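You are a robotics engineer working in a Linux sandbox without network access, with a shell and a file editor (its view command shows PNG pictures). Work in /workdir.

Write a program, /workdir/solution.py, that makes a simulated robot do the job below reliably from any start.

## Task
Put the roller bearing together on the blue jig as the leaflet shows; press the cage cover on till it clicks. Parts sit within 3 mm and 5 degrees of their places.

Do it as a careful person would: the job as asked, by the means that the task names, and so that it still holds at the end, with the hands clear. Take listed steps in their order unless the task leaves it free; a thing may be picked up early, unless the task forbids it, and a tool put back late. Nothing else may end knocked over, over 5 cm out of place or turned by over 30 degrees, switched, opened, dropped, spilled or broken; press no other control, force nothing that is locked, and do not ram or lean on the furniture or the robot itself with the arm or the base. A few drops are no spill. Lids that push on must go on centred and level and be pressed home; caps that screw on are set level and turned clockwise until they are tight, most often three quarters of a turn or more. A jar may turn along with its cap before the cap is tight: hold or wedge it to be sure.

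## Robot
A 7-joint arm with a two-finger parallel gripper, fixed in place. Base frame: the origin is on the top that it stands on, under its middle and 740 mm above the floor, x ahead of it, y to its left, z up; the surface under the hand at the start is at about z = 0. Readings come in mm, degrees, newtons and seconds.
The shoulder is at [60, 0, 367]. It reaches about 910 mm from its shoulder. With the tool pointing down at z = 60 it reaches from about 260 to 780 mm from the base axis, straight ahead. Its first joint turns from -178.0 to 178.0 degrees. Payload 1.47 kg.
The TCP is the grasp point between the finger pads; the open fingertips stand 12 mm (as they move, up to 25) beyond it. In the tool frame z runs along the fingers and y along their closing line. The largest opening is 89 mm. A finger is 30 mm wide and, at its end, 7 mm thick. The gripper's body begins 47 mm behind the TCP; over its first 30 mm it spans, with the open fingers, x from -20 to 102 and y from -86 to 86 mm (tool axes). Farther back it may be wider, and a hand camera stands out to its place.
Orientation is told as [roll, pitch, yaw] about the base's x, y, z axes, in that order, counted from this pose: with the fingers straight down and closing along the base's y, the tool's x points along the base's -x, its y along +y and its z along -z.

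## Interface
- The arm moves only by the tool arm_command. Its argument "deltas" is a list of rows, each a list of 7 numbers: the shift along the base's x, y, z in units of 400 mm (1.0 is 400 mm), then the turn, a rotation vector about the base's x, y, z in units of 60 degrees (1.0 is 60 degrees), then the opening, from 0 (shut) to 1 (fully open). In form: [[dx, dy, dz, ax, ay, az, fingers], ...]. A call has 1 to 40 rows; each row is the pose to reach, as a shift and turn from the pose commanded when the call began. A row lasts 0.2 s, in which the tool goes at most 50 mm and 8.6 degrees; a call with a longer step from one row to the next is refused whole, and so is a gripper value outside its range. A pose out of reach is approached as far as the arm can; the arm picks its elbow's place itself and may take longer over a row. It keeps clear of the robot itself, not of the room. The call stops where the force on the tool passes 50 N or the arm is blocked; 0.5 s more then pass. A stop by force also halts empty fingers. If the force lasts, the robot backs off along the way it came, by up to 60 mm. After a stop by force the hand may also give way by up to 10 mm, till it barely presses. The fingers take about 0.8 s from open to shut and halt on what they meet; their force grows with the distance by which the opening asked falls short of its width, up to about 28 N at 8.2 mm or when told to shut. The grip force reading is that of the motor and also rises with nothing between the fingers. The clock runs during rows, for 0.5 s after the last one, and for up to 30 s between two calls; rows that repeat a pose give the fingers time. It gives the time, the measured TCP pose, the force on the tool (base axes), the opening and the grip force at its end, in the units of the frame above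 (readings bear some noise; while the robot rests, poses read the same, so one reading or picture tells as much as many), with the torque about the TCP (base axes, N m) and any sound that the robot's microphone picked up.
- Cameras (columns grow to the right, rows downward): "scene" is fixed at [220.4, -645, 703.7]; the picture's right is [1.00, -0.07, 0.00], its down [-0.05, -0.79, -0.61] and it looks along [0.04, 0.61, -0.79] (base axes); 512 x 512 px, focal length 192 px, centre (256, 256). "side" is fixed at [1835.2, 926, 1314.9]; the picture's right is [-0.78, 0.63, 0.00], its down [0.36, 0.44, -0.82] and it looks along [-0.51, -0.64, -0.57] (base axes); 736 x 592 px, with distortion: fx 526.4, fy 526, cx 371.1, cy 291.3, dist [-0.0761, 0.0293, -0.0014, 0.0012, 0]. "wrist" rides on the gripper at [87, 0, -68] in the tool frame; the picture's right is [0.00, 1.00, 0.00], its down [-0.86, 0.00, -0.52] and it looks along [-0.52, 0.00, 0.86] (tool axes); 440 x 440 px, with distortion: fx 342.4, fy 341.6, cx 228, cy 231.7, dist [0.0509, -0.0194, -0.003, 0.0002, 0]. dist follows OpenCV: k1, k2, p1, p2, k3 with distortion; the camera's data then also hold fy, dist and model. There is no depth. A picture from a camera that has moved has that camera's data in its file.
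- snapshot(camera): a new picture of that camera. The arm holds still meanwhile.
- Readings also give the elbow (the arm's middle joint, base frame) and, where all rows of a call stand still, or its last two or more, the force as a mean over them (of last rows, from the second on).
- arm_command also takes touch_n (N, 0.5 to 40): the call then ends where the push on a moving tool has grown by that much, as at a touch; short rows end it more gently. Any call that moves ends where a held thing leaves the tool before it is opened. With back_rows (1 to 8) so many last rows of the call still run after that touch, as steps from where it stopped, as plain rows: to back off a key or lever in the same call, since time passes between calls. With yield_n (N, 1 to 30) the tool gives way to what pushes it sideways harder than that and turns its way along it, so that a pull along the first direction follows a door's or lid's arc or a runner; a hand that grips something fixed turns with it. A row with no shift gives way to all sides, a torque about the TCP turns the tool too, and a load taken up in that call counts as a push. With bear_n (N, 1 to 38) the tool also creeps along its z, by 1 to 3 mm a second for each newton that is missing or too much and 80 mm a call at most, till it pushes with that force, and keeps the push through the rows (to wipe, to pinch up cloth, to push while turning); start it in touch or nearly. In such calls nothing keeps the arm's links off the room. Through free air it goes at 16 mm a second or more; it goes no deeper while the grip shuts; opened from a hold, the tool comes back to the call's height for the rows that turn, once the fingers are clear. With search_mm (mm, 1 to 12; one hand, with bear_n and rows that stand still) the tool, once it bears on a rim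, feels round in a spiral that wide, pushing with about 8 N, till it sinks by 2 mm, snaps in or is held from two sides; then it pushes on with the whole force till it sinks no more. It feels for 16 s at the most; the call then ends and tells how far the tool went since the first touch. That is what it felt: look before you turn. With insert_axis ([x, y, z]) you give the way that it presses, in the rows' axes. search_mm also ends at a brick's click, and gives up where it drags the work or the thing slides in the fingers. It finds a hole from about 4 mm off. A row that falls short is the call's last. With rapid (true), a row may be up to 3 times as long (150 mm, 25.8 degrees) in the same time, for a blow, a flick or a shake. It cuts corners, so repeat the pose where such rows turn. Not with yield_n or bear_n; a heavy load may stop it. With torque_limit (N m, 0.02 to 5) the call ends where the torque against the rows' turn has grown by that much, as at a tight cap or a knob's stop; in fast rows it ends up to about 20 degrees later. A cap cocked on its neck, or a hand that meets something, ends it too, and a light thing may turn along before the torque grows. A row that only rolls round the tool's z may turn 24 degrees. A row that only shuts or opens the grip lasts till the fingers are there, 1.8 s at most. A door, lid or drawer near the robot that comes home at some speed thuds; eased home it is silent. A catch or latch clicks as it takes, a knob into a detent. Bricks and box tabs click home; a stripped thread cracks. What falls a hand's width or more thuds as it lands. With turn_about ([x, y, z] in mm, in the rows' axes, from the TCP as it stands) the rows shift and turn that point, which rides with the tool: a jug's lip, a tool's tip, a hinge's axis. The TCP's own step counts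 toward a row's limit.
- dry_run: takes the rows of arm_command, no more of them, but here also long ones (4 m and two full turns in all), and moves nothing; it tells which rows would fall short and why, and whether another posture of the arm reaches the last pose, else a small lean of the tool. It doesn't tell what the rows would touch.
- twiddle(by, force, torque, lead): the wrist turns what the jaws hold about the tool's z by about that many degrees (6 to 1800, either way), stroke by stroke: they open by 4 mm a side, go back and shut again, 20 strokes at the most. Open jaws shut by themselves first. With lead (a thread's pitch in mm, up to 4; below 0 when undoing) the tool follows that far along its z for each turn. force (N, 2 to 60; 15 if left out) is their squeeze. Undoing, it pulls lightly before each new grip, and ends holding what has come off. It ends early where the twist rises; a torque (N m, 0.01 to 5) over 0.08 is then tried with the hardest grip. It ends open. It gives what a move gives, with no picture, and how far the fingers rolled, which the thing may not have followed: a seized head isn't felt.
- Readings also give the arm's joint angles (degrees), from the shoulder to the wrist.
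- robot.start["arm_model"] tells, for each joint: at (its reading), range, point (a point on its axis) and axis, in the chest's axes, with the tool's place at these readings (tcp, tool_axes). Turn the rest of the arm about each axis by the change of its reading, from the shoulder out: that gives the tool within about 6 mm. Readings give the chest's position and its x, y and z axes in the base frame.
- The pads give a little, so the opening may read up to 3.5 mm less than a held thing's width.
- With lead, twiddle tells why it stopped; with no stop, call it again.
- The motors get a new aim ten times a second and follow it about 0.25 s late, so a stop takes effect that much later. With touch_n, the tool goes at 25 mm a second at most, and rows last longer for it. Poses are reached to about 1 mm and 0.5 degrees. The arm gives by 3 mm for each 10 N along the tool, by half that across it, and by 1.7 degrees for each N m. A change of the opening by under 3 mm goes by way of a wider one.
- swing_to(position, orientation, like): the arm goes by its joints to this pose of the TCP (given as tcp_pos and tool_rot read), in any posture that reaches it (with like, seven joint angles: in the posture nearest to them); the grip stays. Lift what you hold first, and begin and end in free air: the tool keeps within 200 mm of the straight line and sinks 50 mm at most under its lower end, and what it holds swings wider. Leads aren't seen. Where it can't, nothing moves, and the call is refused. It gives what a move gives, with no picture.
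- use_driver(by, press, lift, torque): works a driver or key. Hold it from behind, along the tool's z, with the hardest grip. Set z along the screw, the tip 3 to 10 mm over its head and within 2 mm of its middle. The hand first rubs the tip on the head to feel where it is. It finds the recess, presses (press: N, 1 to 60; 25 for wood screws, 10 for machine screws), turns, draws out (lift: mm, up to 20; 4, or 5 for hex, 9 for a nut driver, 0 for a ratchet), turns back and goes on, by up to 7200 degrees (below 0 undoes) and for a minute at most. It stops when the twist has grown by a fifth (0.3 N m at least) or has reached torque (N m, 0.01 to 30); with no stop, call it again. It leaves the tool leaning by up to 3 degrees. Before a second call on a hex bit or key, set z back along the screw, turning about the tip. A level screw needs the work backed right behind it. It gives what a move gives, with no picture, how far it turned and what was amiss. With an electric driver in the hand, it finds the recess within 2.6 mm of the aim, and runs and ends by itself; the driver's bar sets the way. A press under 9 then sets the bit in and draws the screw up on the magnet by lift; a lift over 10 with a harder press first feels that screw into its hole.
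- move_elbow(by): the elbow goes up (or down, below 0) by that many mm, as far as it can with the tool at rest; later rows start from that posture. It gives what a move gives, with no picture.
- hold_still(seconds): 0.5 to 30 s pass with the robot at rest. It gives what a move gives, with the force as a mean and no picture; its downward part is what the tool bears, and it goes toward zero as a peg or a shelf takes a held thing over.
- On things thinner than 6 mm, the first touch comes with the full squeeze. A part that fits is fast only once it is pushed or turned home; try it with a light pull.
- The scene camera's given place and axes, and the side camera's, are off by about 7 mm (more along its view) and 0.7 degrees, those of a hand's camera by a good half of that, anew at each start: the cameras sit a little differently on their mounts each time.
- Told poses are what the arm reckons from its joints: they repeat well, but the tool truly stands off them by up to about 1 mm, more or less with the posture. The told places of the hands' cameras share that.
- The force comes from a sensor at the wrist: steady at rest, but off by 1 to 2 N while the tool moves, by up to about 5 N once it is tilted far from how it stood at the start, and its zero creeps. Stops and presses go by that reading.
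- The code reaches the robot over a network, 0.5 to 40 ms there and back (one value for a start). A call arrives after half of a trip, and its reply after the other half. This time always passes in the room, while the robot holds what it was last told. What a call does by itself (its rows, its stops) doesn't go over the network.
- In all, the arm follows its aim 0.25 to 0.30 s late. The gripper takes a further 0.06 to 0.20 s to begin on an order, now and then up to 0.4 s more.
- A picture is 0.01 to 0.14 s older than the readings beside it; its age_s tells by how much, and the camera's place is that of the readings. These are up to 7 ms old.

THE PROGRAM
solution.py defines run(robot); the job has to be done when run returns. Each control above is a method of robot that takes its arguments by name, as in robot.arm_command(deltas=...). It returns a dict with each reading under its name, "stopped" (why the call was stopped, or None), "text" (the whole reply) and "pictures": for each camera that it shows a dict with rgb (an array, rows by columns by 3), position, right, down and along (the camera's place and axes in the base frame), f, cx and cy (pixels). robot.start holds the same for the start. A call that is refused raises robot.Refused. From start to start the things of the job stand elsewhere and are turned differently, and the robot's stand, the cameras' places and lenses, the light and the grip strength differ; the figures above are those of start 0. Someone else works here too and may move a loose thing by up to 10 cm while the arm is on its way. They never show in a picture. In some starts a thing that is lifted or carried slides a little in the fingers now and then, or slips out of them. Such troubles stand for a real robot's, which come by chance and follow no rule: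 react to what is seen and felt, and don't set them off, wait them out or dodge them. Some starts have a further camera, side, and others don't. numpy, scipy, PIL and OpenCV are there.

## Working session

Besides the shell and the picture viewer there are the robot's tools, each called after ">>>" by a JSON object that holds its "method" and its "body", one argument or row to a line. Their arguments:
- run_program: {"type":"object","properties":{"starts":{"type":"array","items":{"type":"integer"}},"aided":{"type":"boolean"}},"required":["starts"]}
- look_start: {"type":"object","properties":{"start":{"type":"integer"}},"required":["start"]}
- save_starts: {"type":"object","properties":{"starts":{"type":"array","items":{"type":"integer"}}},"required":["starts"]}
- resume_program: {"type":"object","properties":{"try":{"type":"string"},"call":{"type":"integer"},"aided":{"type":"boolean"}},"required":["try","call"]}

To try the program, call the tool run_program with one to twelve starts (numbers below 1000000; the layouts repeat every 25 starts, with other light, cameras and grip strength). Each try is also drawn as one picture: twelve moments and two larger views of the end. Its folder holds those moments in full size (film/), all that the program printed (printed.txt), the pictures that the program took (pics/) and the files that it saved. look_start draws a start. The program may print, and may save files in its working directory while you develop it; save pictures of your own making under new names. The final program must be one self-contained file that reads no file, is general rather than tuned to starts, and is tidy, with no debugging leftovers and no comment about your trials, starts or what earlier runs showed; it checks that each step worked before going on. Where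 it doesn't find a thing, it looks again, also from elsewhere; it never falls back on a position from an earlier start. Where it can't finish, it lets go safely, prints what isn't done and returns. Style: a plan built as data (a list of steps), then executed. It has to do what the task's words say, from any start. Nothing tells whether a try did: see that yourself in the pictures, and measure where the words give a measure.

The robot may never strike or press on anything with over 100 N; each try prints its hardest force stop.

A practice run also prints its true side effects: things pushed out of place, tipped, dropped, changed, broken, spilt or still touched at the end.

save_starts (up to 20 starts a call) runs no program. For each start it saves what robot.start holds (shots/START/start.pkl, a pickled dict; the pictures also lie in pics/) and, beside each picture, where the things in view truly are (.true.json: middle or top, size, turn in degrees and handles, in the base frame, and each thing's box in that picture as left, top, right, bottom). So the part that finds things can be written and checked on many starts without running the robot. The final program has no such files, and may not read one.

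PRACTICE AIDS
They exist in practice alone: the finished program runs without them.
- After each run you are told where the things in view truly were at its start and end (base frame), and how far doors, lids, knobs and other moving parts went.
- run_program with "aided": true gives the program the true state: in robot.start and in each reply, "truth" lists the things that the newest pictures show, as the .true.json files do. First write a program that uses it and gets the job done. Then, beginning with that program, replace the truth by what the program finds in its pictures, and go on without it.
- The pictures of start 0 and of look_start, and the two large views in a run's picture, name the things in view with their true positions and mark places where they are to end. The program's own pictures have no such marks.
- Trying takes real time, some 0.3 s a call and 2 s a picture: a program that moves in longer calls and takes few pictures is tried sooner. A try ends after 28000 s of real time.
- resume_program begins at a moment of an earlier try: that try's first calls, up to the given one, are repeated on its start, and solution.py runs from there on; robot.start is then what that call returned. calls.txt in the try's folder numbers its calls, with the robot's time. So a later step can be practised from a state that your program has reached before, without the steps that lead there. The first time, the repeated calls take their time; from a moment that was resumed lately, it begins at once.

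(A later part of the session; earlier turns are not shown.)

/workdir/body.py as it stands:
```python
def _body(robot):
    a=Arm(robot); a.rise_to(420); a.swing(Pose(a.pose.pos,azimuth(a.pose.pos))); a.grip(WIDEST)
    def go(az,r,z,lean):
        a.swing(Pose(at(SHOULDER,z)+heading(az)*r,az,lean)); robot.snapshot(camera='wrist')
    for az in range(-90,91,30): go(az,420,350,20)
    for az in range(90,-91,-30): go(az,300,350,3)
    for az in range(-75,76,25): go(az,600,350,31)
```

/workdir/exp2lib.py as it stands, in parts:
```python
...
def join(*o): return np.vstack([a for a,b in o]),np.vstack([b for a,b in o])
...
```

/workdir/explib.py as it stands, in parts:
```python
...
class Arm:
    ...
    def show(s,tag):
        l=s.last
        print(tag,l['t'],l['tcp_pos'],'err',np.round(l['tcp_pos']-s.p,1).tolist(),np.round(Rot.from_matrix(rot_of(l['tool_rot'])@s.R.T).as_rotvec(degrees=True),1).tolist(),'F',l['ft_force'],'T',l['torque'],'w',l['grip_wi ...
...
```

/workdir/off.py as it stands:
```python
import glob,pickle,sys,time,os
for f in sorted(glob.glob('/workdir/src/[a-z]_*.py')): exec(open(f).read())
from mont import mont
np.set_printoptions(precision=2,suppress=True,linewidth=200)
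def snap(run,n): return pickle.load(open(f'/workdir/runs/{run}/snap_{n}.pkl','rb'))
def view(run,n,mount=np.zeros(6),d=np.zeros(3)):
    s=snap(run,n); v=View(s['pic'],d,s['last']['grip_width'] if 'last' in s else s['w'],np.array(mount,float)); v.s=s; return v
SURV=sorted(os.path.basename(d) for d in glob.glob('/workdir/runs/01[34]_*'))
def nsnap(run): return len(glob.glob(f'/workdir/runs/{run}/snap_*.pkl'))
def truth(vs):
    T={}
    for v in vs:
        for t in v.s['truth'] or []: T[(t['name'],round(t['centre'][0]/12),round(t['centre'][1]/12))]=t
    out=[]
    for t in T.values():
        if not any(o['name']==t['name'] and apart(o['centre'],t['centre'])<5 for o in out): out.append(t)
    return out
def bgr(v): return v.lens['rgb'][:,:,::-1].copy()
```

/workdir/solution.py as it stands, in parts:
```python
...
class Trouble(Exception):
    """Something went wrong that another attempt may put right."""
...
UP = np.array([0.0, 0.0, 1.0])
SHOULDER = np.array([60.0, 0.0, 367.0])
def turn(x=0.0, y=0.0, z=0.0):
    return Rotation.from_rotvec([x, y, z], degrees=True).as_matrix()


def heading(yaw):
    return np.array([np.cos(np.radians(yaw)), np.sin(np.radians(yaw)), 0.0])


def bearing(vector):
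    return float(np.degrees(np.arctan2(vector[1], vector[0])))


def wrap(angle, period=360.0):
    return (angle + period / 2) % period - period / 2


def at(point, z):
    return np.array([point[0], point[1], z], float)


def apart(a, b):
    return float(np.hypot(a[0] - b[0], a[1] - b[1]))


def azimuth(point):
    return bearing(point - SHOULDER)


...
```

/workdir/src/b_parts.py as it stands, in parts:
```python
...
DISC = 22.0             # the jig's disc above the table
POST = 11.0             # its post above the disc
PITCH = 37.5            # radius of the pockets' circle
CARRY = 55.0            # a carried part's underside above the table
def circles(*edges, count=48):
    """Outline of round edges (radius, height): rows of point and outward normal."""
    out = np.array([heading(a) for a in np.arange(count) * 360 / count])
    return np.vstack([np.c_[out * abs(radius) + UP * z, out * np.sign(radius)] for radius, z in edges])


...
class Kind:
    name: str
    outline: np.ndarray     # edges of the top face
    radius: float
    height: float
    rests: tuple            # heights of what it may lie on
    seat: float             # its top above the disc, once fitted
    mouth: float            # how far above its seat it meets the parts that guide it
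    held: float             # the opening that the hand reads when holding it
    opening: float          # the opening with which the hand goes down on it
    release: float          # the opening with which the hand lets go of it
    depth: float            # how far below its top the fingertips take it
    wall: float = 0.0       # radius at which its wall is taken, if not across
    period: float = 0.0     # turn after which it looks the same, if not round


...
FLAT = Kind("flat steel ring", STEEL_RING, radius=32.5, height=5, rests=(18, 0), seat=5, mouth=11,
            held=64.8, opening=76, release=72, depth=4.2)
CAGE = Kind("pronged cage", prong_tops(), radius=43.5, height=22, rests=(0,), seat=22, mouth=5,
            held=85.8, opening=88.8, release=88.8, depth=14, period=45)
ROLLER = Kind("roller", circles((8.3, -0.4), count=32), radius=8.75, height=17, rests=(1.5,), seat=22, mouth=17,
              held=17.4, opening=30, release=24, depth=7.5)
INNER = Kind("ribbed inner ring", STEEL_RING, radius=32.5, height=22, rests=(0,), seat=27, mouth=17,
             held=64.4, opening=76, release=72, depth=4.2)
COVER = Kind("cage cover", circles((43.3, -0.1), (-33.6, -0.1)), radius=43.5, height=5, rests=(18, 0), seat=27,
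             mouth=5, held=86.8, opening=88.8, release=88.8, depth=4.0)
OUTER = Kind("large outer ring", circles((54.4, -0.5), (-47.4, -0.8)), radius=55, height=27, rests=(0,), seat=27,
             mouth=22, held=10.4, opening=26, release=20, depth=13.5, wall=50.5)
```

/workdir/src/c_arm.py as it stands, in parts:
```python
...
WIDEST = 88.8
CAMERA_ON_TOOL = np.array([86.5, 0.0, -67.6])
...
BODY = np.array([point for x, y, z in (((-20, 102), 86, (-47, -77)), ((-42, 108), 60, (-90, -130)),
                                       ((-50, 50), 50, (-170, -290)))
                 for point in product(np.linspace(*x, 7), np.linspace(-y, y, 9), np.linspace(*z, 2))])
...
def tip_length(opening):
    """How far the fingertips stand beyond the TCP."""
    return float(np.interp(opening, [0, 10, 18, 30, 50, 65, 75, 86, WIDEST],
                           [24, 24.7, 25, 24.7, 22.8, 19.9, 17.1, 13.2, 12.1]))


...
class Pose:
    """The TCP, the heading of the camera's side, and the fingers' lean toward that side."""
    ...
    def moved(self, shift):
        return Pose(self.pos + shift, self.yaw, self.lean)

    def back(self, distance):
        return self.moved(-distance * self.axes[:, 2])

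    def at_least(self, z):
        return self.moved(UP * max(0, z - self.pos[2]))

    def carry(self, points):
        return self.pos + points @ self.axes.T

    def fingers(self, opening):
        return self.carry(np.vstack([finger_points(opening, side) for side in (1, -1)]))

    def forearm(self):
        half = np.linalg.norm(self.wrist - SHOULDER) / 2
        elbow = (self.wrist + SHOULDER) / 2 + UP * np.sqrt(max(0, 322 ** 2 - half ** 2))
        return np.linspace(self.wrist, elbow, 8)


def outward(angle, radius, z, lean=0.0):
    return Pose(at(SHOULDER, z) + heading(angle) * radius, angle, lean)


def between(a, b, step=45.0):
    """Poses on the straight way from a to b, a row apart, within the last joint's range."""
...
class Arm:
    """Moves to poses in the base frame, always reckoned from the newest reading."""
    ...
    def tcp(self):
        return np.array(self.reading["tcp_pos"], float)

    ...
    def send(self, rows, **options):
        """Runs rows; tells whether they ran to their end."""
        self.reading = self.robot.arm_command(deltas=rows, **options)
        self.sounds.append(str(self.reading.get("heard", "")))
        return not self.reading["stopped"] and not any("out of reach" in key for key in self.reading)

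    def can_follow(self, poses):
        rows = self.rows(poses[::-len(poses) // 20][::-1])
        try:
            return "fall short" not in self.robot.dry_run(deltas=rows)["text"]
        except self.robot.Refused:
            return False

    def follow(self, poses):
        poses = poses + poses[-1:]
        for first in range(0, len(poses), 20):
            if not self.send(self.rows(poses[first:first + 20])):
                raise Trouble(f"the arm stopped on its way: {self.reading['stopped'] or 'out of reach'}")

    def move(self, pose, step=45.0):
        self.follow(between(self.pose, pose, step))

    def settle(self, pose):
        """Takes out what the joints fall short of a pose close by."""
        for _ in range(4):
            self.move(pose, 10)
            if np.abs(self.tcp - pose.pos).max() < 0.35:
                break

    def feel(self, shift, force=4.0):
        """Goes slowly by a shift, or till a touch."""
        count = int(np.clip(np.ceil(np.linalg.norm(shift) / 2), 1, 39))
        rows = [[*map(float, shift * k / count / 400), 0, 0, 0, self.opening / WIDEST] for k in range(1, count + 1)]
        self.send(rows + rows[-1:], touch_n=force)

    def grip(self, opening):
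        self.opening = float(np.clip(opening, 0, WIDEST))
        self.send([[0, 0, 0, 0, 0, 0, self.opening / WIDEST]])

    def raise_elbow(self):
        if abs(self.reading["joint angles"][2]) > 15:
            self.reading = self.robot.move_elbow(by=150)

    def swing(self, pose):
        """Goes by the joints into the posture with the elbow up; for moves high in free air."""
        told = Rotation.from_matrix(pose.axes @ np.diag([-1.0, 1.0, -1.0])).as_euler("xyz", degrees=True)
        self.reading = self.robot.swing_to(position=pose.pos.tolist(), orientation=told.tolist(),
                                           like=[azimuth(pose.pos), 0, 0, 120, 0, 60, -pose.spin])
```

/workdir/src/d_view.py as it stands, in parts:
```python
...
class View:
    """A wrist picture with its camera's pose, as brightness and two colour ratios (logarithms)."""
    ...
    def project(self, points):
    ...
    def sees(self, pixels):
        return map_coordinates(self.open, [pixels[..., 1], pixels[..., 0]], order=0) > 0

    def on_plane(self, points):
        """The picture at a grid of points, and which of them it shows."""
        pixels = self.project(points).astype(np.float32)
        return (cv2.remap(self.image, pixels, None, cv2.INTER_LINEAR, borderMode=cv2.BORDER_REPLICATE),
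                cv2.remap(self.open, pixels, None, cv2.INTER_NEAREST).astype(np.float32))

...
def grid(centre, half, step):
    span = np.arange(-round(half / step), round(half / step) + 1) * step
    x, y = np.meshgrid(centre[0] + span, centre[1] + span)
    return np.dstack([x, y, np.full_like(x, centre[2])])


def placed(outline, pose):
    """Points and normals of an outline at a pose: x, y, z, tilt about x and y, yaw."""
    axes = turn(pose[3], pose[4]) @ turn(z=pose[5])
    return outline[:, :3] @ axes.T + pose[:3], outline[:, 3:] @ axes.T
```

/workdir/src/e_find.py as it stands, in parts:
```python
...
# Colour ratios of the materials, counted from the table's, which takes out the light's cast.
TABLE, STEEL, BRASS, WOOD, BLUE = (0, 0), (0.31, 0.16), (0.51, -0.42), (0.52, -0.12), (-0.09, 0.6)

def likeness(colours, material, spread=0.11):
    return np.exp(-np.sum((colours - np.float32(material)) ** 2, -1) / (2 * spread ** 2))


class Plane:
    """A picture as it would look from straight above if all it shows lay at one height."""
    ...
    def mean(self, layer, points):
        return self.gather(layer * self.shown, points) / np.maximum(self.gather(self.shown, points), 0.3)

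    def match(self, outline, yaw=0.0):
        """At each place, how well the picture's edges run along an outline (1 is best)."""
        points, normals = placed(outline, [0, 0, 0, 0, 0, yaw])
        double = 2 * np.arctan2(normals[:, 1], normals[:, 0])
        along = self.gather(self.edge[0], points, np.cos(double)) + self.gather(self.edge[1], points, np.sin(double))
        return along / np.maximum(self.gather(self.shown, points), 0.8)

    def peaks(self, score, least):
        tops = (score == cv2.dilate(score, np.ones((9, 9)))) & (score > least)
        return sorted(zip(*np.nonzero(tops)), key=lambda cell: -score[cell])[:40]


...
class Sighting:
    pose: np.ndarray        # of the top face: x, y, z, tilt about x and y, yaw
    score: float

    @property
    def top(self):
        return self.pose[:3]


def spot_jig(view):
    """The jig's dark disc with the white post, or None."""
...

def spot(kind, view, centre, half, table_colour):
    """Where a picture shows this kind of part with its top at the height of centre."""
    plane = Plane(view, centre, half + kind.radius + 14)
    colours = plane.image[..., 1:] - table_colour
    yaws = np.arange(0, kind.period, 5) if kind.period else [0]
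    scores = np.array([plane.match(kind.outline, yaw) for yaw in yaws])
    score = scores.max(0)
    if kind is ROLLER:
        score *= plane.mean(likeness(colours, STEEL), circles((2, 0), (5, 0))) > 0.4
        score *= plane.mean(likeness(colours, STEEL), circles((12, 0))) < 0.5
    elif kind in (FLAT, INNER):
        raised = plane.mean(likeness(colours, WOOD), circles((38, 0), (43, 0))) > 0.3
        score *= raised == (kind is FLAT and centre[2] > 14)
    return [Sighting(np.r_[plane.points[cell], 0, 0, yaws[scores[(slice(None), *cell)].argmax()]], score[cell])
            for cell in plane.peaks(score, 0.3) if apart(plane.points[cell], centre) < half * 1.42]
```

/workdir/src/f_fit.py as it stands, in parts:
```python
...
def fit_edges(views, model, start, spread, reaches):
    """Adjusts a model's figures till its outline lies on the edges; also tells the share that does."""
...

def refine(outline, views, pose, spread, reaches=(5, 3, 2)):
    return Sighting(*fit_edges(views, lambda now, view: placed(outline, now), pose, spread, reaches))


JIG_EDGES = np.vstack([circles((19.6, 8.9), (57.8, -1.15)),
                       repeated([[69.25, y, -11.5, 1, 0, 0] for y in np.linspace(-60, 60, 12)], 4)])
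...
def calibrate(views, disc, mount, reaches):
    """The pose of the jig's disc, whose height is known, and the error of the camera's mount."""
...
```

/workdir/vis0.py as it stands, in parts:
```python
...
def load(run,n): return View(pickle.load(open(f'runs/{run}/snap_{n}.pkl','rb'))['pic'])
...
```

```bash
cd /workdir; python - <<'E'
p='/workdir/src/e_find.py'; s=open(p).read()
s=s.replace("""    score: float

    @property""","""    score: float
    kind: Kind = None

    @property""")
old=s[s.index("def spot(kind"):]
s=s.replace(old,'''def spot(kind, view, centre, half, table_colour, loose=True):
    """Where a picture shows this kind of part with its top at the height of centre, best first."""
    plane = Plane(view, centre, half + kind.radius + 14)
    colours = plane.image[..., 1:] - table_colour
    yaws = np.arange(0, kind.period, 5) if kind.period else [0]
    scores = np.array([plane.match(kind.outline, yaw) for yaw in yaws])
    score = scores.max(0)
    if loose and kind is ROLLER:
        score *= plane.mean(likeness(colours, STEEL), circles((2, 0), (5, 0))) > 0.4
        score *= plane.mean(likeness(colours, STEEL), circles((12, 0))) < 0.5
    elif loose and kind in (FLAT, INNER):
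        raised = plane.mean(likeness(colours, WOOD), circles((38, 0), (43, 0))) > 0.3
        score *= raised == (kind is FLAT and centre[2] > 14)
    return [Sighting(np.r_[plane.points[cell], 0, 0, yaws[scores[(slice(None), *cell)].argmax()]], score[cell], kind)
            for cell in plane.peaks(score, kind.least) if apart(plane.points[cell], centre) < half * 1.42]


def jig_yaw(view, disc, table_colour):
    """The heading of the edges of the jig's square blue plate."""
    angles = np.arange(0.0, 360.0)
    ring = np.array([disc - UP * 10 + heading(angle) * 80 for angle in angles])
    image, shown = view.on_plane(ring[None])
    blue = (shown * likeness(image[..., 1:] - table_colour, BLUE, 0.25))[0]
    return wrap(np.degrees(np.angle(blue @ np.exp(4j * np.radians(angles)))) / 4 + 45, 90)
''').replace("TABLE, STEEL, BRASS, WOOD, BLUE = (0, 0), (0.31, 0.16), (0.51, -0.42), (0.52, -0.12), (-0.09, 0.6)","TABLE, STEEL, WOOD, BLUE = (0, 0), (0.31, 0.16), (0.52, -0.12), (-0.09, 0.6)")
open(p,'w').write(s)
p='/workdir/src/b_parts.py'; s=open(p).read()
s=s.replace("""    wall: float = 0.0 ""","""    least: float = 0.7      # the poorest match of its outline that counts as a sighting
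    wall: float = 0.0 """).replace("depth=14, period=45","depth=14, least=0.42, period=45").replace("depth=7.5)","depth=7.5, least=0.66)")
open(p,'w').write(s)
p='/workdir/src/f_fit.py'; s=open(p).read()
old=s[s.index("def refine("):s.index("JIG_EDGES =")]
s=s.replace(old,'''def refine(kind, views, pose, spread, reaches=(5, 3, 2)):
    """A part's exact pose, from a guess and how far off each of its figures may be."""
    spread = np.multiply(spread, [1, 1, 1, 1, 1, kind.period > 0])
    return Sighting(*fit_edges(views, lambda now, view: placed(kind.outline, now), pose, spread, reaches), kind)


def shows_roller(view, top):
    """Whether a roller's round, even end face is at this place."""
    found = refine(ROLLER, [view], np.r_[top, 0, 0, 0], [1, 1, 0, 0, 0, 0], (3, 2))
    face, _ = view.on_plane(placed(circles((2, 0), (4, 0), (6, 0)), found.pose)[0][None])
    return found.score > 0.5 and face[0].std(0).sum() < 0.2


''')
open(p,'w').write(s)
E
cat > src/g_room.py <<'E'


# --------------------------------------------------------------------------- the room

MAP_STEP = 5.0
MAP = grid([330.0, 0.0, 0.0], 900, MAP_STEP)
BASE_PLATE = np.array([[-137.0, -128.0, 70.0], [137.0, 213.0, 100.0]])
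LEAFLET_WIDTH, LEAFLET_DEPTH, LEAFLET_HEIGHT, LEAFLET_SLOPE = 420.0, 193.0, 265.0, np.tan(np.radians(30))


def map_cell(points):
    cell = np.rint((points[..., :2] - MAP[0, 0, :2]) / MAP_STEP).astype(int).clip(0, len(MAP) - 1)
    return cell[..., 1], cell[..., 0]


def plate_gap(points):
    """How far points are from the plate that the robot stands on."""
    return np.linalg.norm(points - np.clip(points, *BASE_PLATE), axis=-1)


def ring_gap(points, top, radius, wall=12.0):
    """How far points are from a ring that stands on the table, at the least."""
    out = np.linalg.norm(points[..., :2] - top[:2], axis=-1)
    return np.maximum(np.abs(out - radius + wall / 2) - wall / 2, points[..., 2] - top[2])


class Room:
    """What is known of the table: the jig, the leaflet, the bare places and the loose parts."""

    def __init__(self, jig, table_colour):
        self.jig, self.table_colour = jig, table_colour
        self.built = POST       # height of what stands on the disc
        self.parts, self.mistaken = [], []
        self.front = self.facing = self.space = self.clutter = None

    def map(self, views):
        bare, seen = np.zeros((2, *MAP.shape[:2]), np.float32)
        for view in views:
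            image, shown = view.on_plane(MAP)
            shown *= np.linalg.norm(MAP - view.pos, axis=2) < 700
            bare = np.maximum(bare, shown * likeness(image[..., 1:] - self.table_colour, TABLE))
            seen = np.maximum(seen, shown)
        self.space = cv2.distanceTransform(np.uint8(bare > 0.5), cv2.DIST_L2, 5) * MAP_STEP
        self.clutter = cv2.GaussianBlur(np.float32(bare <= 0.5), (0, 0), 1.6)
        self.find_leaflet(seen * (plate_gap(MAP + UP * 85) > 30) * np.where(bare > 0.5, -1, 1))

    def find_leaflet(self, covered):
        """The middle of its lower edge and the way it faces: covered behind, bare in front and beside."""
        half = LEAFLET_WIDTH / 2
        patches = [(0.3, (-120, -5), (-half + 5, half - 5)), (0.2, (-20, -3), (-half + 5, half - 5)),
                   (-0.3, (3, 20), (-half, half)),
                   (-0.1, (-40, 0), (half + 4, half + 25)), (-0.1, (-40, 0), (-half - 25, -half - 4))]
        around = grid([0, 0, 0], 280, MAP_STEP)
        best = 0.0
        for yaw in np.arange(0, 360, 1.5):
            ahead, along = np.moveaxis(around @ turn(z=yaw), -1, 0)[:2]
            masks = [(w, (a[0] <= ahead) & (ahead <= a[1]) & (b[0] <= along) & (along <= b[1])) for w, a, b in patches]
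            kernel = sum(w * mask / mask.sum() for w, mask in masks)
            score = cv2.filter2D(np.float32(covered), -1, kernel, borderType=cv2.BORDER_CONSTANT)
            score *= (self.jig[:3] - MAP) @ heading(yaw) > 100
            if score.max() > best:
                best, self.front, self.facing = score.max(), MAP.reshape(-1, 3)[score.argmax()], yaw
        if best < 0.6:
            raise Trouble("the leaflet's stand isn't to be seen")

    def leaflet_gap(self, points):
        """How far points are from the leaflet's stand, at the least."""
        ahead, along, z = np.moveaxis((points - self.front) @ turn(z=self.facing), -1, 0)
        return np.max([(ahead + z * LEAFLET_SLOPE) / np.hypot(1, LEAFLET_SLOPE), -ahead - LEAFLET_DEPTH,
                       np.abs(along) - LEAFLET_WIDTH / 2, z - LEAFLET_HEIGHT], 0)

    def jig_gap(self, points):
        local = np.abs((points - self.jig[:3]) @ turn(z=self.jig[5]))
        local[..., 2] = points[..., 2] - self.jig[2]
        return np.min([np.maximum(local[..., :2].max(-1) - 70, local[..., 2] + 10),
                       ring_gap(local, np.array([57, 57, -4]), 7),
                       ring_gap(local, UP * self.built, 58, 116)], 0)

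    def tall_gap(self, pose, opening):
        """The room that hand and arm have from the leaflet and the robot's plate, and the body from low things."""
        body = pose.carry(BODY)
        hand = np.vstack([pose.fingers(opening), body])
        return min(self.leaflet_gap(hand).min(), plate_gap(hand).min(), body[:, 2].min() - 18,
                   self.leaflet_gap(pose.forearm()).min() - 52)

    def low_gap(self, points, but=None):
        """The room that points have from the jig and the loose parts."""
        return min([self.jig_gap(points).min()] + [ring_gap(points, part.top, part.kind.radius).min()
                                                   for part in self.parts if part is not but])

    def shows(self, view, point):
        """Whether the point is in the picture, with neither leaflet nor plate in the way."""
        ray = np.linspace(view.pos, point, 80)
        return view.sees(view.project(point[None]))[0] and self.leaflet_gap(ray).min() > 4 and plate_gap(ray).min() > 1

    def take_stock(self, views, kinds):
        """Brings the list of loose parts up to date for all that the pictures show."""
        self.parts = [part for part in self.parts if not any(self.shows(view, part.top) for view in views)]
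        for kind in (CAGE, OUTER, COVER, INNER, FLAT, ROLLER):
            seen = [part for view, rest in product(views, kind.rests if kind in kinds else ())
                    for part in spot(kind, view, view.aim(rest + kind.height), 280, self.table_colour)
                    if self.shows(view, part.top)]
            for part in sorted(seen, key=lambda part: -part.score):
                if self.is_new(part):
                    self.parts.append(part)

    def is_new(self, part):
        kind = part.kind
        if self.jig_gap(at(part.top, 0)) < 0.4 * kind.radius - 2:
            return False
        if any(wrong.kind is kind and np.linalg.norm(wrong.top - part.top) < 10 for wrong in self.mistaken):
            return False
        return all(ring_gap(at(part.top, 0), other.top, other.kind.radius) > 2 if kind is ROLLER else
                   other.kind is not kind and apart(part.top, other.top) > kind.radius + other.kind.radius - 8
                   for other in self.parts)

    def free_places(self, radius, near):
        """Bare places on the table with room for a part and the fingers, nearest first."""
        places = MAP[::4, ::4][self.space[::4, ::4] > radius + 22]
        out = np.linalg.norm((places - SHOULDER)[:, :2], axis=1)
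        places = places[(out > 300) & (out < 660) & (self.leaflet_gap(places) > radius + 60)]
        places = sorted(places, key=lambda place: apart(place, near) + apart(place, self.jig))
        return [place for place in places if self.low_gap(place[None]) > radius + 30]
E
cat > src/h_hand.py <<'E'


# --------------------------------------------------------------------------- taking and carrying

SURVEY = [outward(angle * way, radius, 350, lean) for radius, lean, way in ((420, 20, 1), (300, 3, -1), (600, 31, 1))
          for angle in range(-90, 91, 30)]
LEANS = (0, 10, -10, 18, -18, 26, -26, 34, 42, 50, 58)
LOOK, HOVER = 105.0, 24.0       # how far back from a grasp the hand takes its two looks


@dataclass
class Hold:
    """How a part sits in the fingers: the middle of its top face and its axes, in the tool's frame."""
    kind: Kind
    offset: np.ndarray
    axes: np.ndarray

    @classmethod
    def of(cls, part, tcp, axes):
        return cls(part.kind, (part.top - tcp) @ axes, axes.T @ turn(*part.pose[3:5]) @ turn(z=part.pose[5]))

    def part_pose(self, tcp, axes):
        own = axes @ self.axes
        tilt = np.degrees(np.cross(UP, own[:, 2]))[:2]
        return np.r_[tcp + axes @ self.offset, tilt, bearing(turn(*tilt).T @ own[:, 0])]

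    @property
    def lean(self):
        """The hand's lean at which the part stands upright."""
        return float(np.degrees(np.arctan2(self.axes[0, 2], -self.axes[2, 2])))

    @property
    def shape(self):
        rims = circles((self.kind.radius, 0), (self.kind.radius, -self.kind.height), count=16)[:, :3]
        return self.offset + rims @ self.axes.T

    def hand_at(self, top, yaw):
        """The hand's pose that brings the part's top to this point."""
        return Pose(top - Pose(top, yaw, self.lean).axes @ self.offset, yaw, self.lean)


def grasp_pose(part, yaw, lean, side):
    """Where the hand takes a part, with no fingertip lower than what the part lies on allows."""
    kind = part.kind
    axes = Pose(part.top, yaw, lean).axes
    pad = part.top - UP * kind.depth / 2 + side * kind.wall * axes[:, 1]
    pose = Pose(pad - axes[:, 2] * (tip_length(kind.held) - kind.depth / 2), yaw, lean)
    foot = part.top[2] - kind.height
    too_low = (foot - 9 if foot > 14 else foot + 0.7) - pose.fingers(kind.held)[:, 2].min()
    if lean and too_low > 0:
        return pose.moved(UP * too_low + heading(yaw) * np.clip(too_low / np.tan(np.radians(lean)), -9, 9))
    return pose


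class Hand:
    """The arm with its camera: looks, finds its way, and takes up and sets down loose parts."""

    def __init__(self, robot):
        self.robot, self.arm = robot, Arm(robot)
        self.mount, self.offsets = np.zeros(6), []
        self.room = self.hold = None

    def look(self):
        reply = self.robot.snapshot(camera="wrist")
        picture = reply["pictures"]["wrist"]
        self.offsets.append(picture["position"] - self.arm.tcp - self.arm.axes @ CAMERA_ON_TOOL)
        return View(picture, np.mean(self.offsets, 0), self.arm.width, self.mount)

    def overview(self):
        """Pictures of all the table within reach, from high above it."""
        if self.room and self.room.facing is not None:
            self.travel(outward(azimuth(self.arm.tcp), 400, 420))
        else:
            self.arm.move(self.arm.pose.at_least(420), 20)
        views = []
        for pose in SURVEY:
            try:
                self.arm.swing(pose)
            except self.robot.Refused:
                continue
            if self.arm.opening < WIDEST:
                self.arm.grip(WIDEST)
            views.append(self.look())
        self.arm.swing(outward(azimuth(self.room.jig[:3]) if self.room else 0, 400, 350))
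        return views

    def is_clear(self, pose):
        low = pose.fingers(self.arm.width)
        if self.hold:
            low = np.vstack([low, pose.carry(self.hold.shape)])
        return (self.room.tall_gap(pose, self.arm.width) > 6 and self.room.low_gap(low) > 1
                and self.room.leaflet_gap(low).min() > 6 and plate_gap(low).min() > 6)

    def travel(self, goal):
        """Goes to a pose above the parts, by the lowest way that is clear."""
        start = self.arm.pose
        for z, radius in product((0, 150, 230, 350), (None, 430, 320)):
            stops = [start.at_least(z), goal.at_least(z)]
            if radius:
                stops[1:1] = [Pose(outward(azimuth(stop.pos), radius, stop.pos[2]).pos, stop.yaw, stop.lean)
                              for stop in stops]
            stops = [start, *stops, goal]
            way = [pose for a, b in zip(stops, stops[1:]) if a.differs(b) for pose in between(a, b, 36)] or [goal]
            if all(self.is_clear(pose) for pose in way[:-1]) and self.arm.can_follow(way):
                return self.arm.follow(way)
        raise Trouble("there is no clear way for the hand")

    def withdraw(self):
        """Goes back along the fingers till they, and what they hold, are above the parts."""
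        pose = self.arm.pose
        low = pose.fingers(self.arm.width) if not self.hold else pose.carry(self.hold.shape)
        missing = CARRY - low[:, 2].min()
        if missing > 1:
            raised = pose.moved(UP * min(missing, 12))
            clear = raised.back((missing - min(missing, 12)) / -pose.axes[2, 2])
            self.arm.follow(between(pose, raised, 6) + between(raised, clear, 14))

    def best_pose(self, poses, opening, part=None):
        """Of the poses near the table, the one with the least lean, twist and crowding that the arm reaches."""
        def cost(pose):
            tall = min(self.room.tall_gap(pose.back(distance), opening) for distance in (0, 35, 70, LOOK))
            tips = pose.fingers(opening)
            low = self.room.low_gap(tips, part)
            crowding = self.room.clutter[map_cell(tips[tips[:, 2] < tips[:, 2].min() + 15])].mean()
            return (1000 * (tall < 7) + 2 * max(0, 28 - tall) + 12 * max(0, 5 - low) + 0.5 * max(0, 20 - low)
                    + 25 * crowding + 30 * (abs(pose.lean) > 4) + 0.5 * abs(pose.lean) + 0.06 * abs(pose.spin))

        ranked = sorted(((cost(pose), index) for index, pose in enumerate(poses)
                         if pose.in_reach and pose.back(LOOK).in_reach))
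        for price, index in ranked[:60]:
            pose = poses[index]
            over = Pose(outward(azimuth(pose.pos), 430, 200).pos, pose.yaw, pose.lean)
            if price < 1000 and self.arm.can_follow(between(self.arm.pose, over, 90) + [pose.back(LOOK), pose]):
                return index
        return None

    def choose_grasp(self, part):
        """The yaw, lean and side with which to take a part."""
        kind = part.kind
        options = [(yaw, lean, side) for lean in LEANS for side in ((1, -1) if kind.wall else (0,))
                   for yaw in part.pose[5] + np.arange(0, 360, kind.period if kind.period and not lean else 15)]
        index = self.best_pose([grasp_pose(part, *option) for option in options], kind.opening, part)
        if index is None:
            raise Trouble(f"the hand can't get at the {kind.name}")
        return options[index]

    def locate(self, part, views, within):
        """Updates a part's pose from close pictures; tells whether they show it near its known place."""
        kind = part.kind
        seen = spot(kind, views[-1], part.top, within, self.room.table_colour)
        if not seen:
            return False
        guess = min(seen, key=lambda other: apart(other.top, part.top) - 40 * other.score).pose
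        guess[5] = part.pose[5] + wrap(guess[5] - part.pose[5], kind.period or 1) * (kind.period > 0)
        found = refine(kind, views, guess, [3, 3, 2.5 if len(views) > 1 or kind is not ROLLER else 0, 0, 0, 3])
        if found.score > 0.5:
            part.pose = found.pose
        return found.score > 0.5

    def take(self, part):
        """Looks at a part, grasps it and lifts it; tells whether it was there."""
        arm, kind = self.arm, part.kind
        arm.grip(kind.opening)
        for _ in range(3):
            known, (yaw, lean, side) = part.pose.copy(), self.choose_grasp(part)
            self.travel(grasp_pose(part, yaw, lean, side).back(LOOK))
            first = self.look()
            if not self.locate(part, [first], 25):
                return False
            if apart(known, part.top) < 8:
                break
        yaw += part.pose[5] - known[5]
        arm.move(grasp_pose(part, yaw, lean, side).back(HOVER + kind.depth / 2), 25)
        if not self.locate(part, [first, self.look()], 8):
            return False
        grasp = grasp_pose(part, yaw, lean, side)
        arm.settle(grasp.back(kind.depth + 3))
        if arm.press_to(grasp) > 0.4 * kind.depth:
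            raise Trouble(f"a finger met something on its way round the {kind.name}")
        arm.grip(0)
        if abs(arm.width - kind.held) > 2.5:
            raise Trouble(f"the fingers didn't close on the {kind.name}")
        self.room.parts.remove(part)
        self.hold = Hold.of(part, arm.tcp, arm.axes)
        self.hold.offset[1] = -side * kind.wall
        self.withdraw()
        return True

    def let_go(self):
        self.arm.grip(self.hold.kind.release)
        self.hold = None
        self.withdraw()

    def set_down(self):
        """Stands the held part on a free place within easy reach."""
        hold, arm = self.hold, self.arm
        table = self.room.jig[2] - DISC
        for place in self.room.free_places(hold.kind.radius, arm.tcp)[:40:4]:
            top = at(place, table + hold.kind.height)
            poses = [hold.hand_at(top, yaw) for yaw in range(0, 360, 20)]
            index = self.best_pose(poses, hold.kind.release)
            if index is None:
                continue
            self.travel(poses[index].moved(UP * CARRY))
            arm.move(poses[index].moved(UP * 22), 12)
            if arm.press_to(poses[index].moved(-UP * 3)) < 16:
                self.room.parts.append(Sighting(hold.part_pose(poses[index].pos, poses[index].axes), 1.0, hold.kind))
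                return self.let_go()
            self.withdraw()
        raise Trouble(f"there is no free place for the {hold.kind.name}")
E
python - <<'E'
p='/workdir/src/c_arm.py'; s=open(p).read()
old=s[s.index("    def feel("):s.index("    def grip(")]
s=s.replace(old,'''    def press_to(self, pose, force=4.0):
        """Goes slowly to a pose close by, or till a touch; tells how far short of it the hand is."""
        way = pose.pos - self.tcp
        way /= np.linalg.norm(way)
        for _ in range(2):
            shift = pose.pos - self.tcp
            count = int(np.clip(np.ceil(np.linalg.norm(shift) / 2), 1, 39))
            rows = [[*map(float, shift * k / count / 400), 0, 0, 0, self.opening / WIDEST] for k in range(1, count + 1)]
            if not self.send(rows + rows[-1:], touch_n=force) or np.linalg.norm(pose.pos - self.tcp) < 0.45:
                break
        return float((pose.pos - self.tcp) @ way)

''')
s=s.replace('''    def carry(self, points):''','''    def differs(self, other):
        return np.linalg.norm(self.pos - other.pos) > 0.5 or np.abs(self.axes - other.axes).max() > 0.01

    def carry(self, points):''')
open(p,'w').write(s)
E
cat > src/i_job.py <<'E'


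# --------------------------------------------------------------------------- the job

# Looks at the jig that tell the camera's mount: spin, shift along the tool's x and y, height over the disc.
JIG_LOOKS = ((0, -20, 0, 190), (0, 30, 60, 130), (0, -60, -55, 130), (-80, -10, 0, 75), (-160, -10, 0, 100),
             (-80, 20, 0, 130), (80, -10, 0, 100), (160, -10, 0, 75), (80, -30, 30, 130), (0, 0, 0, 50))
PROBES = [np.zeros(3)] + [heading(angle) * size for size, first in ((0.9, 0), (1.8, 30)) for angle in range(first, 360, 60)]


class Job:
    """The steps of the assembly; each one checks its own result and raises Trouble if it is amiss."""

    def __init__(self, robot):
        self.hand = Hand(robot)
        self.arm = self.hand.arm
        self.wanted = {FLAT, CAGE, ROLLER, INNER, COVER, OUTER}
        self.views = self.cage = None
        self.filled = []

    @property
    def room(self):
        return self.hand.room

    def survey(self):
        self.views = self.hand.overview()
        seen = [(jig, view) for view in self.views for jig in [spot_jig(view)] if jig]
        if not seen:
            raise Trouble("the jig isn't to be seen")
        jig, view = max(seen, key=lambda pair: pair[0].score - apart(pair[0].top, pair[1].aim(DISC)) / 2000)
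        image, shown = view.on_plane(grid(at(jig.top, 0), 200, 4))
        table_colour = np.median(image[shown > 0], 0)[1:]
        self.hand.room = Room(np.r_[jig.pose[:5], jig_yaw(view, jig.top, table_colour)], table_colour)
        self.room.map(self.views)

    def measure_jig(self):
        """Finds the jig and the camera's mount from looks all round, and the height by a touch on the post."""
        hand, room = self.hand, self.room
        views = []
        for spin, x, y, z in JIG_LOOKS:
            yaw = azimuth(room.jig[:3]) + spin
            hand.travel(Pose(room.jig[:3] + turn(z=yaw) @ [x, y, z], yaw))
            views.append(hand.look())
            if len(views) == 1:
                jig = spot_jig(views[0])
                if jig is None:
                    raise Trouble("the jig isn't where it seemed to be")
                room.jig[:2] = jig.top[:2]
        jig, mount = calibrate(views, room.jig, np.zeros(6), (24, 12, 6, 3))
        post = Pose(jig.top + UP * (POST + tip_length(0)), yaw)
        self.arm.grip(0)
        self.arm.move(post.moved(UP * 8), 10)
        if not 2 < self.arm.press_to(post.moved(-UP * 5), 3) < 9:
            raise Trouble("the post isn't at the height where it seemed to be")
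        jig.pose[2] = self.arm.tcp[2] - tip_length(0) - POST
        hand.withdraw()
        jig, hand.mount = calibrate(views, jig.pose, mount, (4, 2, 2))
        if jig.score < 0.6:
            raise Trouble("the jig's pictures don't agree")
        room.jig = jig.pose

    def list_parts(self):
        for view in self.views:
            view.mount(self.hand.mount)
        self.room.map(self.views)
        self.room.take_stock(self.views, self.wanted)

    def look_again(self, place):
        """Takes stock round a place, from well above it."""
        self.arm.grip(WIDEST)
        out = np.clip(apart(place, SHOULDER) - 40, 300, 640)
        self.hand.travel(outward(azimuth(place), out, 300, np.interp(apart(place, SHOULDER), [200, 400], [3, 31])))
        self.room.take_stock([self.hand.look()], self.wanted)

    def fetch(self, kind):
        """Ends with the part held upright."""
        hand = self.hand
        for _ in range(8):
            if hand.hold and abs(hand.hold.lean) < 4:
                return
            if hand.hold:
                hand.set_down()
            parts = [part for part in self.room.parts if part.kind is kind]
            if not parts:
                self.views = hand.overview()
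                self.list_parts()
                continue
            part = max(parts, key=lambda part: part.score)
            self.arm.raise_elbow()
            if not hand.take(part):
                hand.withdraw()
                self.look_again(part.top)
        raise Trouble(f"no {kind.name} is to be found")

    def seat_of(self, kind):
        """Where the part's top belongs, and the headings of the hand that suit it."""
        top, yaw = self.room.jig[:3] + UP * kind.seat, self.room.jig[5]
        if kind is ROLLER:
            pocket = next(k for k in range(8) if k not in self.filled)
            return self.pocket(pocket), [self.cage[5] + 45 * pocket + side for side in (90, -90)]
        if kind is CAGE:
            hold = self.hand.hold
            yaw -= bearing(Pose(top, 0, hold.lean).axes @ hold.axes[:, 0])
        elif kind is COVER:
            yaw = self.cage[5] + 22.5
        return top, yaw + 45 * np.arange(8)

    def pocket(self, index):
        return at(self.cage[:3] + heading(self.cage[5] + 45 * index) * PITCH, self.room.jig[2] + ROLLER.seat)

    def check_hold(self):
        """Looks at the part in the fingers and takes in how it sits now."""
        hold, view = self.hand.hold, self.hand.look()
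        known = hold.part_pose(view.tcp, view.tool_axes)
        free = 0 if hold.kind is ROLLER else 1
        found = refine(hold.kind, [view], known, [1.5, 1.5, 1.5 * free, 2 * free, 2 * free, 2])
        change = found.pose - known
        print("   hold", hold.kind.name, (change[:3] @ view.tool_axes).round(2), (np.r_[change[3:5], 0] @ view.tool_axes).round(1)[:2], round(change[5], 1), round(found.score, 2))
        return found.score > 0.45 and np.abs(change[:3]).max() < 1.5 and np.hypot(*change[3:5]) < 3

    def insert(self, kind):
        """Brings the held part over its place and lowers it home."""
        hand, arm = self.hand, self.arm
        top, yaws = self.seat_of(kind)
        yaw = min(yaws, key=lambda yaw: abs(wrap(yaw - azimuth(top))))
        home = hand.hold.hand_at(top, yaw)
        hand.travel(hand.hold.hand_at(at(top, CARRY + kind.height + 1), yaw))
        if not self.check_hold():
            hand.set_down()
            raise Trouble(f"the {kind.name} has shifted in the fingers")
        free_fall = kind.depth + 1 if kind.wall else 0
        for probe in PROBES:
            arm.settle(home.moved(probe + UP * (kind.mouth + 3)))
            arm.press_to(home.moved(probe + UP * (free_fall or -2)), 5)
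            print("   short", round(arm.tcp[2] - home.pos[2] - free_fall, 2))
            if arm.tcp[2] - home.pos[2] < free_fall + (2.5 if kind is COVER else 1.8):
                break
        else:
            raise Trouble(f"the {kind.name} doesn't go into its place")
        if kind is COVER:
            arm.press_to(arm.pose.moved(-UP * 5), 10)
        hand.let_go()

    def look_at_jig(self):
        yaw = azimuth(self.room.jig[:3])
        yaw += np.clip(wrap(self.arm.pose.yaw - yaw), -90, 90)
        self.hand.travel(Pose(self.room.jig[:3] + UP * 135 - heading(yaw) * 25, yaw))
        return self.hand.look()

    def is_seated(self, kind, view):
        seat = self.room.jig + [0, 0, kind.seat, 0, 0, 0]
        found = refine(kind, [view], seat, [2, 2, 1, 2, 2, 3], (7, 4, 2))
        off = found.pose - seat
        print("   seated", kind.name, off.round(2), round(found.score, 2))
        if kind is CAGE:
            self.cage = found.pose
        return found.score > 0.55 and np.hypot(*off[:2]) < 2.6 and abs(off[2]) < 3 and np.hypot(*off[3:5]) < 3.5

    def fit_ring(self, kind):
        self.fetch(kind)
        self.insert(kind)
        self.room.built = max(self.room.built, kind.seat)
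        if not self.is_seated(kind, self.look_at_jig()):
            raise Trouble(f"the {kind.name} isn't in its place")
        if kind is COVER and not any("snap" in sound or "click" in sound for sound in self.arm.sounds):
            raise Trouble("the cover didn't click")
        self.wanted.discard(kind)

    def fit_roller(self, count):
        self.fetch(ROLLER)
        self.insert(ROLLER)
        view = self.look_at_jig()
        self.is_seated(CAGE, view)
        self.filled = [k for k in range(8) if shows_roller(view, self.pocket(k))]
        if len(self.filled) < count:
            raise Trouble("the roller isn't in its pocket")
        if count == 8:
            self.wanted.discard(ROLLER)

    def recover(self):
        """Gets the hand clear after a trouble, and looks for a part that it has lost."""
        hand, arm = self.hand, self.arm
        if self.room is None:
            return
        lost = hand.hold and abs(arm.width - hand.hold.kind.held) > 3
        if lost:
            hand.hold = None
        elif not hand.hold and arm.opening < arm.width - 3:
            arm.grip(arm.width + 8)
        hand.withdraw()
        if lost:
            self.look_again(arm.tcp)

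    def leave(self):
        self.hand.withdraw()
        self.hand.travel(outward(azimuth(self.room.jig[:3]), 380, 220))


PLAN = [("look over the table", Job.survey, ()),
        ("measure the jig", Job.measure_jig, ()),
        ("find the parts", Job.list_parts, ()),
        ("lay the flat steel ring over the post", Job.fit_ring, (FLAT,)),
        ("set the cage round it", Job.fit_ring, (CAGE,)),
        *((f"stand roller {count} in a pocket", Job.fit_roller, (count,)) for count in range(1, 9)),
        ("lower the inner ring between the rollers", Job.fit_ring, (INNER,)),
        ("press the cage cover on till it clicks", Job.fit_ring, (COVER,)),
        ("lower the outer ring over the rollers", Job.fit_ring, (OUTER,)),
        ("take the hand away", Job.leave, ())]
ATTEMPTS = 3


def run(robot):
    job = Job(robot)
    for number, (name, step, arguments) in enumerate(PLAN):
        print("==", name)
        for attempt in range(ATTEMPTS):
            try:
                if attempt:
                    job.recover()
                step(job, *arguments)
                break
            except (Trouble, robot.Refused) as trouble:
                print(f"{name}: {trouble}")
        else:
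            print("Not done:", "; ".join(name for name, _, _ in PLAN[number:]))
            return
    print("The bearing is assembled.")
E
cat > mk.sh <<'E'
#!/bin/bash
# mk.sh [final|body]
cd /workdir
if [ "$1" = final ]; then cat src/[a-z]_*.py > solution.py
elif [ "$1" = body ]; then cat src/[a-z]_*.py body.py src/dev.py > solution.py
else cat src/[a-z]_*.py src/dev.py > solution.py; fi
python -m py_compile solution.py && wc -l solution.py
E
chmod +x mk.sh; ./mk.sh
cat > t9.py <<'E'
from off import *
R=pickle.load(open('surv.pkl','rb'))
NAMES={FLAT:'flat steel ring',CAGE:'pronged cage',ROLLER:'bearing roller',INNER:'ribbed inner ring',COVER:'cage cover',OUTER:'large outer ring'}
for run in SURV[int(sys.argv[1])::2]:
    vs=[view(run,n) for n in range(1,nsnap(run)+1)]; J,tc,S,T=R[run]; t0=time.time()
    seen=[(jig, v) for v in vs for jig in [spot_jig(v)] if jig]
    jig, v = max(seen, key=lambda pair: pair[0].score - apart(pair[0].top, pair[1].aim(DISC)) / 2000)
    L=[t for t in T if t['name']=='leaflet' and apart(t['centre'],J)<500][0]
    room=Room(np.r_[jig.pose[:5],jig_yaw(v,jig.top,tc)],tc); room.map(vs); t1=time.time()
    f=at(L['centre'],0)+heading(L['yaw']-90)*96.5; e=(room.front-f)@turn(z=L['yaw']-90)
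    room.take_stock(vs,set(NAMES))
    miss=[t['name'] for t in T if t['name'] in NAMES.values() and not any(NAMES[p.kind]==t['name'] and apart(p.top,t['centre'])<14 and abs(p.top[2]-t['foot_top_z'][1])<5 for p in room.parts)]
    false=[(p.kind.name,p.top.round().tolist(),round(float(p.score),2)) for p in room.parts if not any(NAMES[p.kind]==t['name'] and apart(p.top,t['centre'])<14 for t in T)]
    print(run[-3:],f"jigyaw {wrap(room.jig[5]-L['yaw'],90):.1f} leaf {e[:2].round()} {wrap(room.facing-L['yaw']+90):.0f} n{len(room.parts)} miss {miss} false {false} free {[len(room.free_places(r,J)) for r in (9,55)]} {t1-t0:.0f}+{time.time()-t1:.0f}s",flush=True)
E
(OMP_NUM_THREADS=1 python t9.py 0 > o0.txt 2>&1 & OMP_NUM_THREADS=1 python t9.py 1 > o1.txt 2>&1; wait; sort o0.txt o1.txt)
```

```text
1118 solution.py
100 jigyaw 1.9 leaf [1. 2.] -0 n13 miss [] false [] free [397, 147] 6+25s
101 jigyaw 2.4 leaf [6. 1.] -1 n13 miss [] false [] free [315, 120] 6+26s
102 jigyaw -3.1 leaf [-2.  3.] 0 n18 miss [] false [] free [365, 107] 5+24s
103 jigyaw 3.2 leaf [-2. -3.] -0 n13 miss [] false [] free [418, 143] 5+23s
104 jigyaw 3.6 leaf [-4.  3.] -1 n14 miss [] false [] free [329, 116] 5+25s
105 jigyaw 0.9 leaf [ 4. -1.] -2 n13 miss ['cage cover'] false [] free [319, 122] 5+25s
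106 jigyaw 3.9 leaf [-8.  2.] 0 n13 miss [] false [] free [428, 216] 6+23s
107 jigyaw 4.4 leaf [-2. -0.] 0 n13 miss [] false [] free [313, 114] 6+23s
108 jigyaw -0.4 leaf [0. 3.] -1 n14 miss [] false [] free [379, 134] 4+18s
109 jigyaw -0.0 leaf [-7. -3.] 2 n11 miss ['bearing roller', 'bearing roller'] false [] free [410, 150] 5+18s
110 jigyaw -1.6 leaf [-1. -7.] -2 n13 miss [] false [] free [287, 73] 4+19s
111 jigyaw 0.4 leaf [-0.  8.] 0 n13 miss [] false [] free [326, 95] 4+18s
112 jigyaw 8.9 leaf [ 4. -3.] 1 n14 miss [] false [] free [371, 146] 5+24s
113 jigyaw 0.4 leaf [1. 3.] 0 n17 miss ['cage cover'] false [] free [348, 122] 5+23s
114 jigyaw 2.4 leaf [-3. -1.] -0 n14 miss [] false [] free [402, 150] 6+25s
115 jigyaw 1.6 leaf [-0. -3.] -0 n13 miss [] false [] free [400, 145] 5+25s
116 jigyaw -1.3 leaf [ 6. -3.] 1 n13 miss [] false [] free [396, 130] 5+23s
117 jigyaw 1.8 leaf [5. 5.] 0 n15 miss [] false [] free [377, 153] 5+23s
118 jigyaw -1.4 leaf [3. 0.] -0 n13 miss [] false [] free [426, 142] 5+21s
119 jigyaw 1.2 leaf [-5. -1.] -0 n17 miss [] false [] free [308, 105] 5+21s
120 jigyaw -0.4 leaf [-5. -2.] 0 n14 miss [] false [] free [422, 133] 4+20s
121 jigyaw -1.0 leaf [8. 3.] -0 n14 miss [] false [('roller', [200.0, -8.0, 18.0], 0.75)] free [362, 131] 4+19s
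122 jigyaw 0.7 leaf [-1.  9.] 0 n15 miss [] false [] free [375, 161] 5+24s
123 jigyaw 1.1 leaf [-1.  8.] 0 n13 miss [] false [] free [324, 111] 5+23s
```

```bash
cd /workdir; python - <<'E'
p='/workdir/src/e_find.py'; s=open(p).read()
s=s.replace("""    elif loose and kind in (FLAT, INNER):
        raised = plane.mean(likeness(colours, WOOD), circles((38, 0), (43, 0))) > 0.3
        score *= raised == (kind is FLAT and centre[2] > 14)""","""    elif loose and kind in (FLAT, INNER, COVER):
        beside = circles((16, 0), (26, 0)) if kind is COVER else circles((38, 0), (43, 0))
        on_wood = plane.mean(likeness(colours, WOOD), beside) > 0.3
        score *= on_wood == (centre[2] - kind.height > 9)""").replace("heading(angle) * 80 for","heading(angle) * 74 for")
open(p,'w').write(s)
p='/workdir/src/g_room.py'; s=open(p).read()
s=s.replace("other.kind.radius) > 2 if","other.kind.radius) > 6 if")
open(p,'w').write(s)
p='/workdir/src/i_job.py'; s=open(p).read()
s=s.replace("""                room.jig[:2] = jig.top[:2]
""","""                room.jig = np.r_[jig.pose[:5], jig_yaw(views[0], jig.top, room.table_colour)]
""")
open(p,'w').write(s)
E
./mk.sh
```

```text
1119 solution.py
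```

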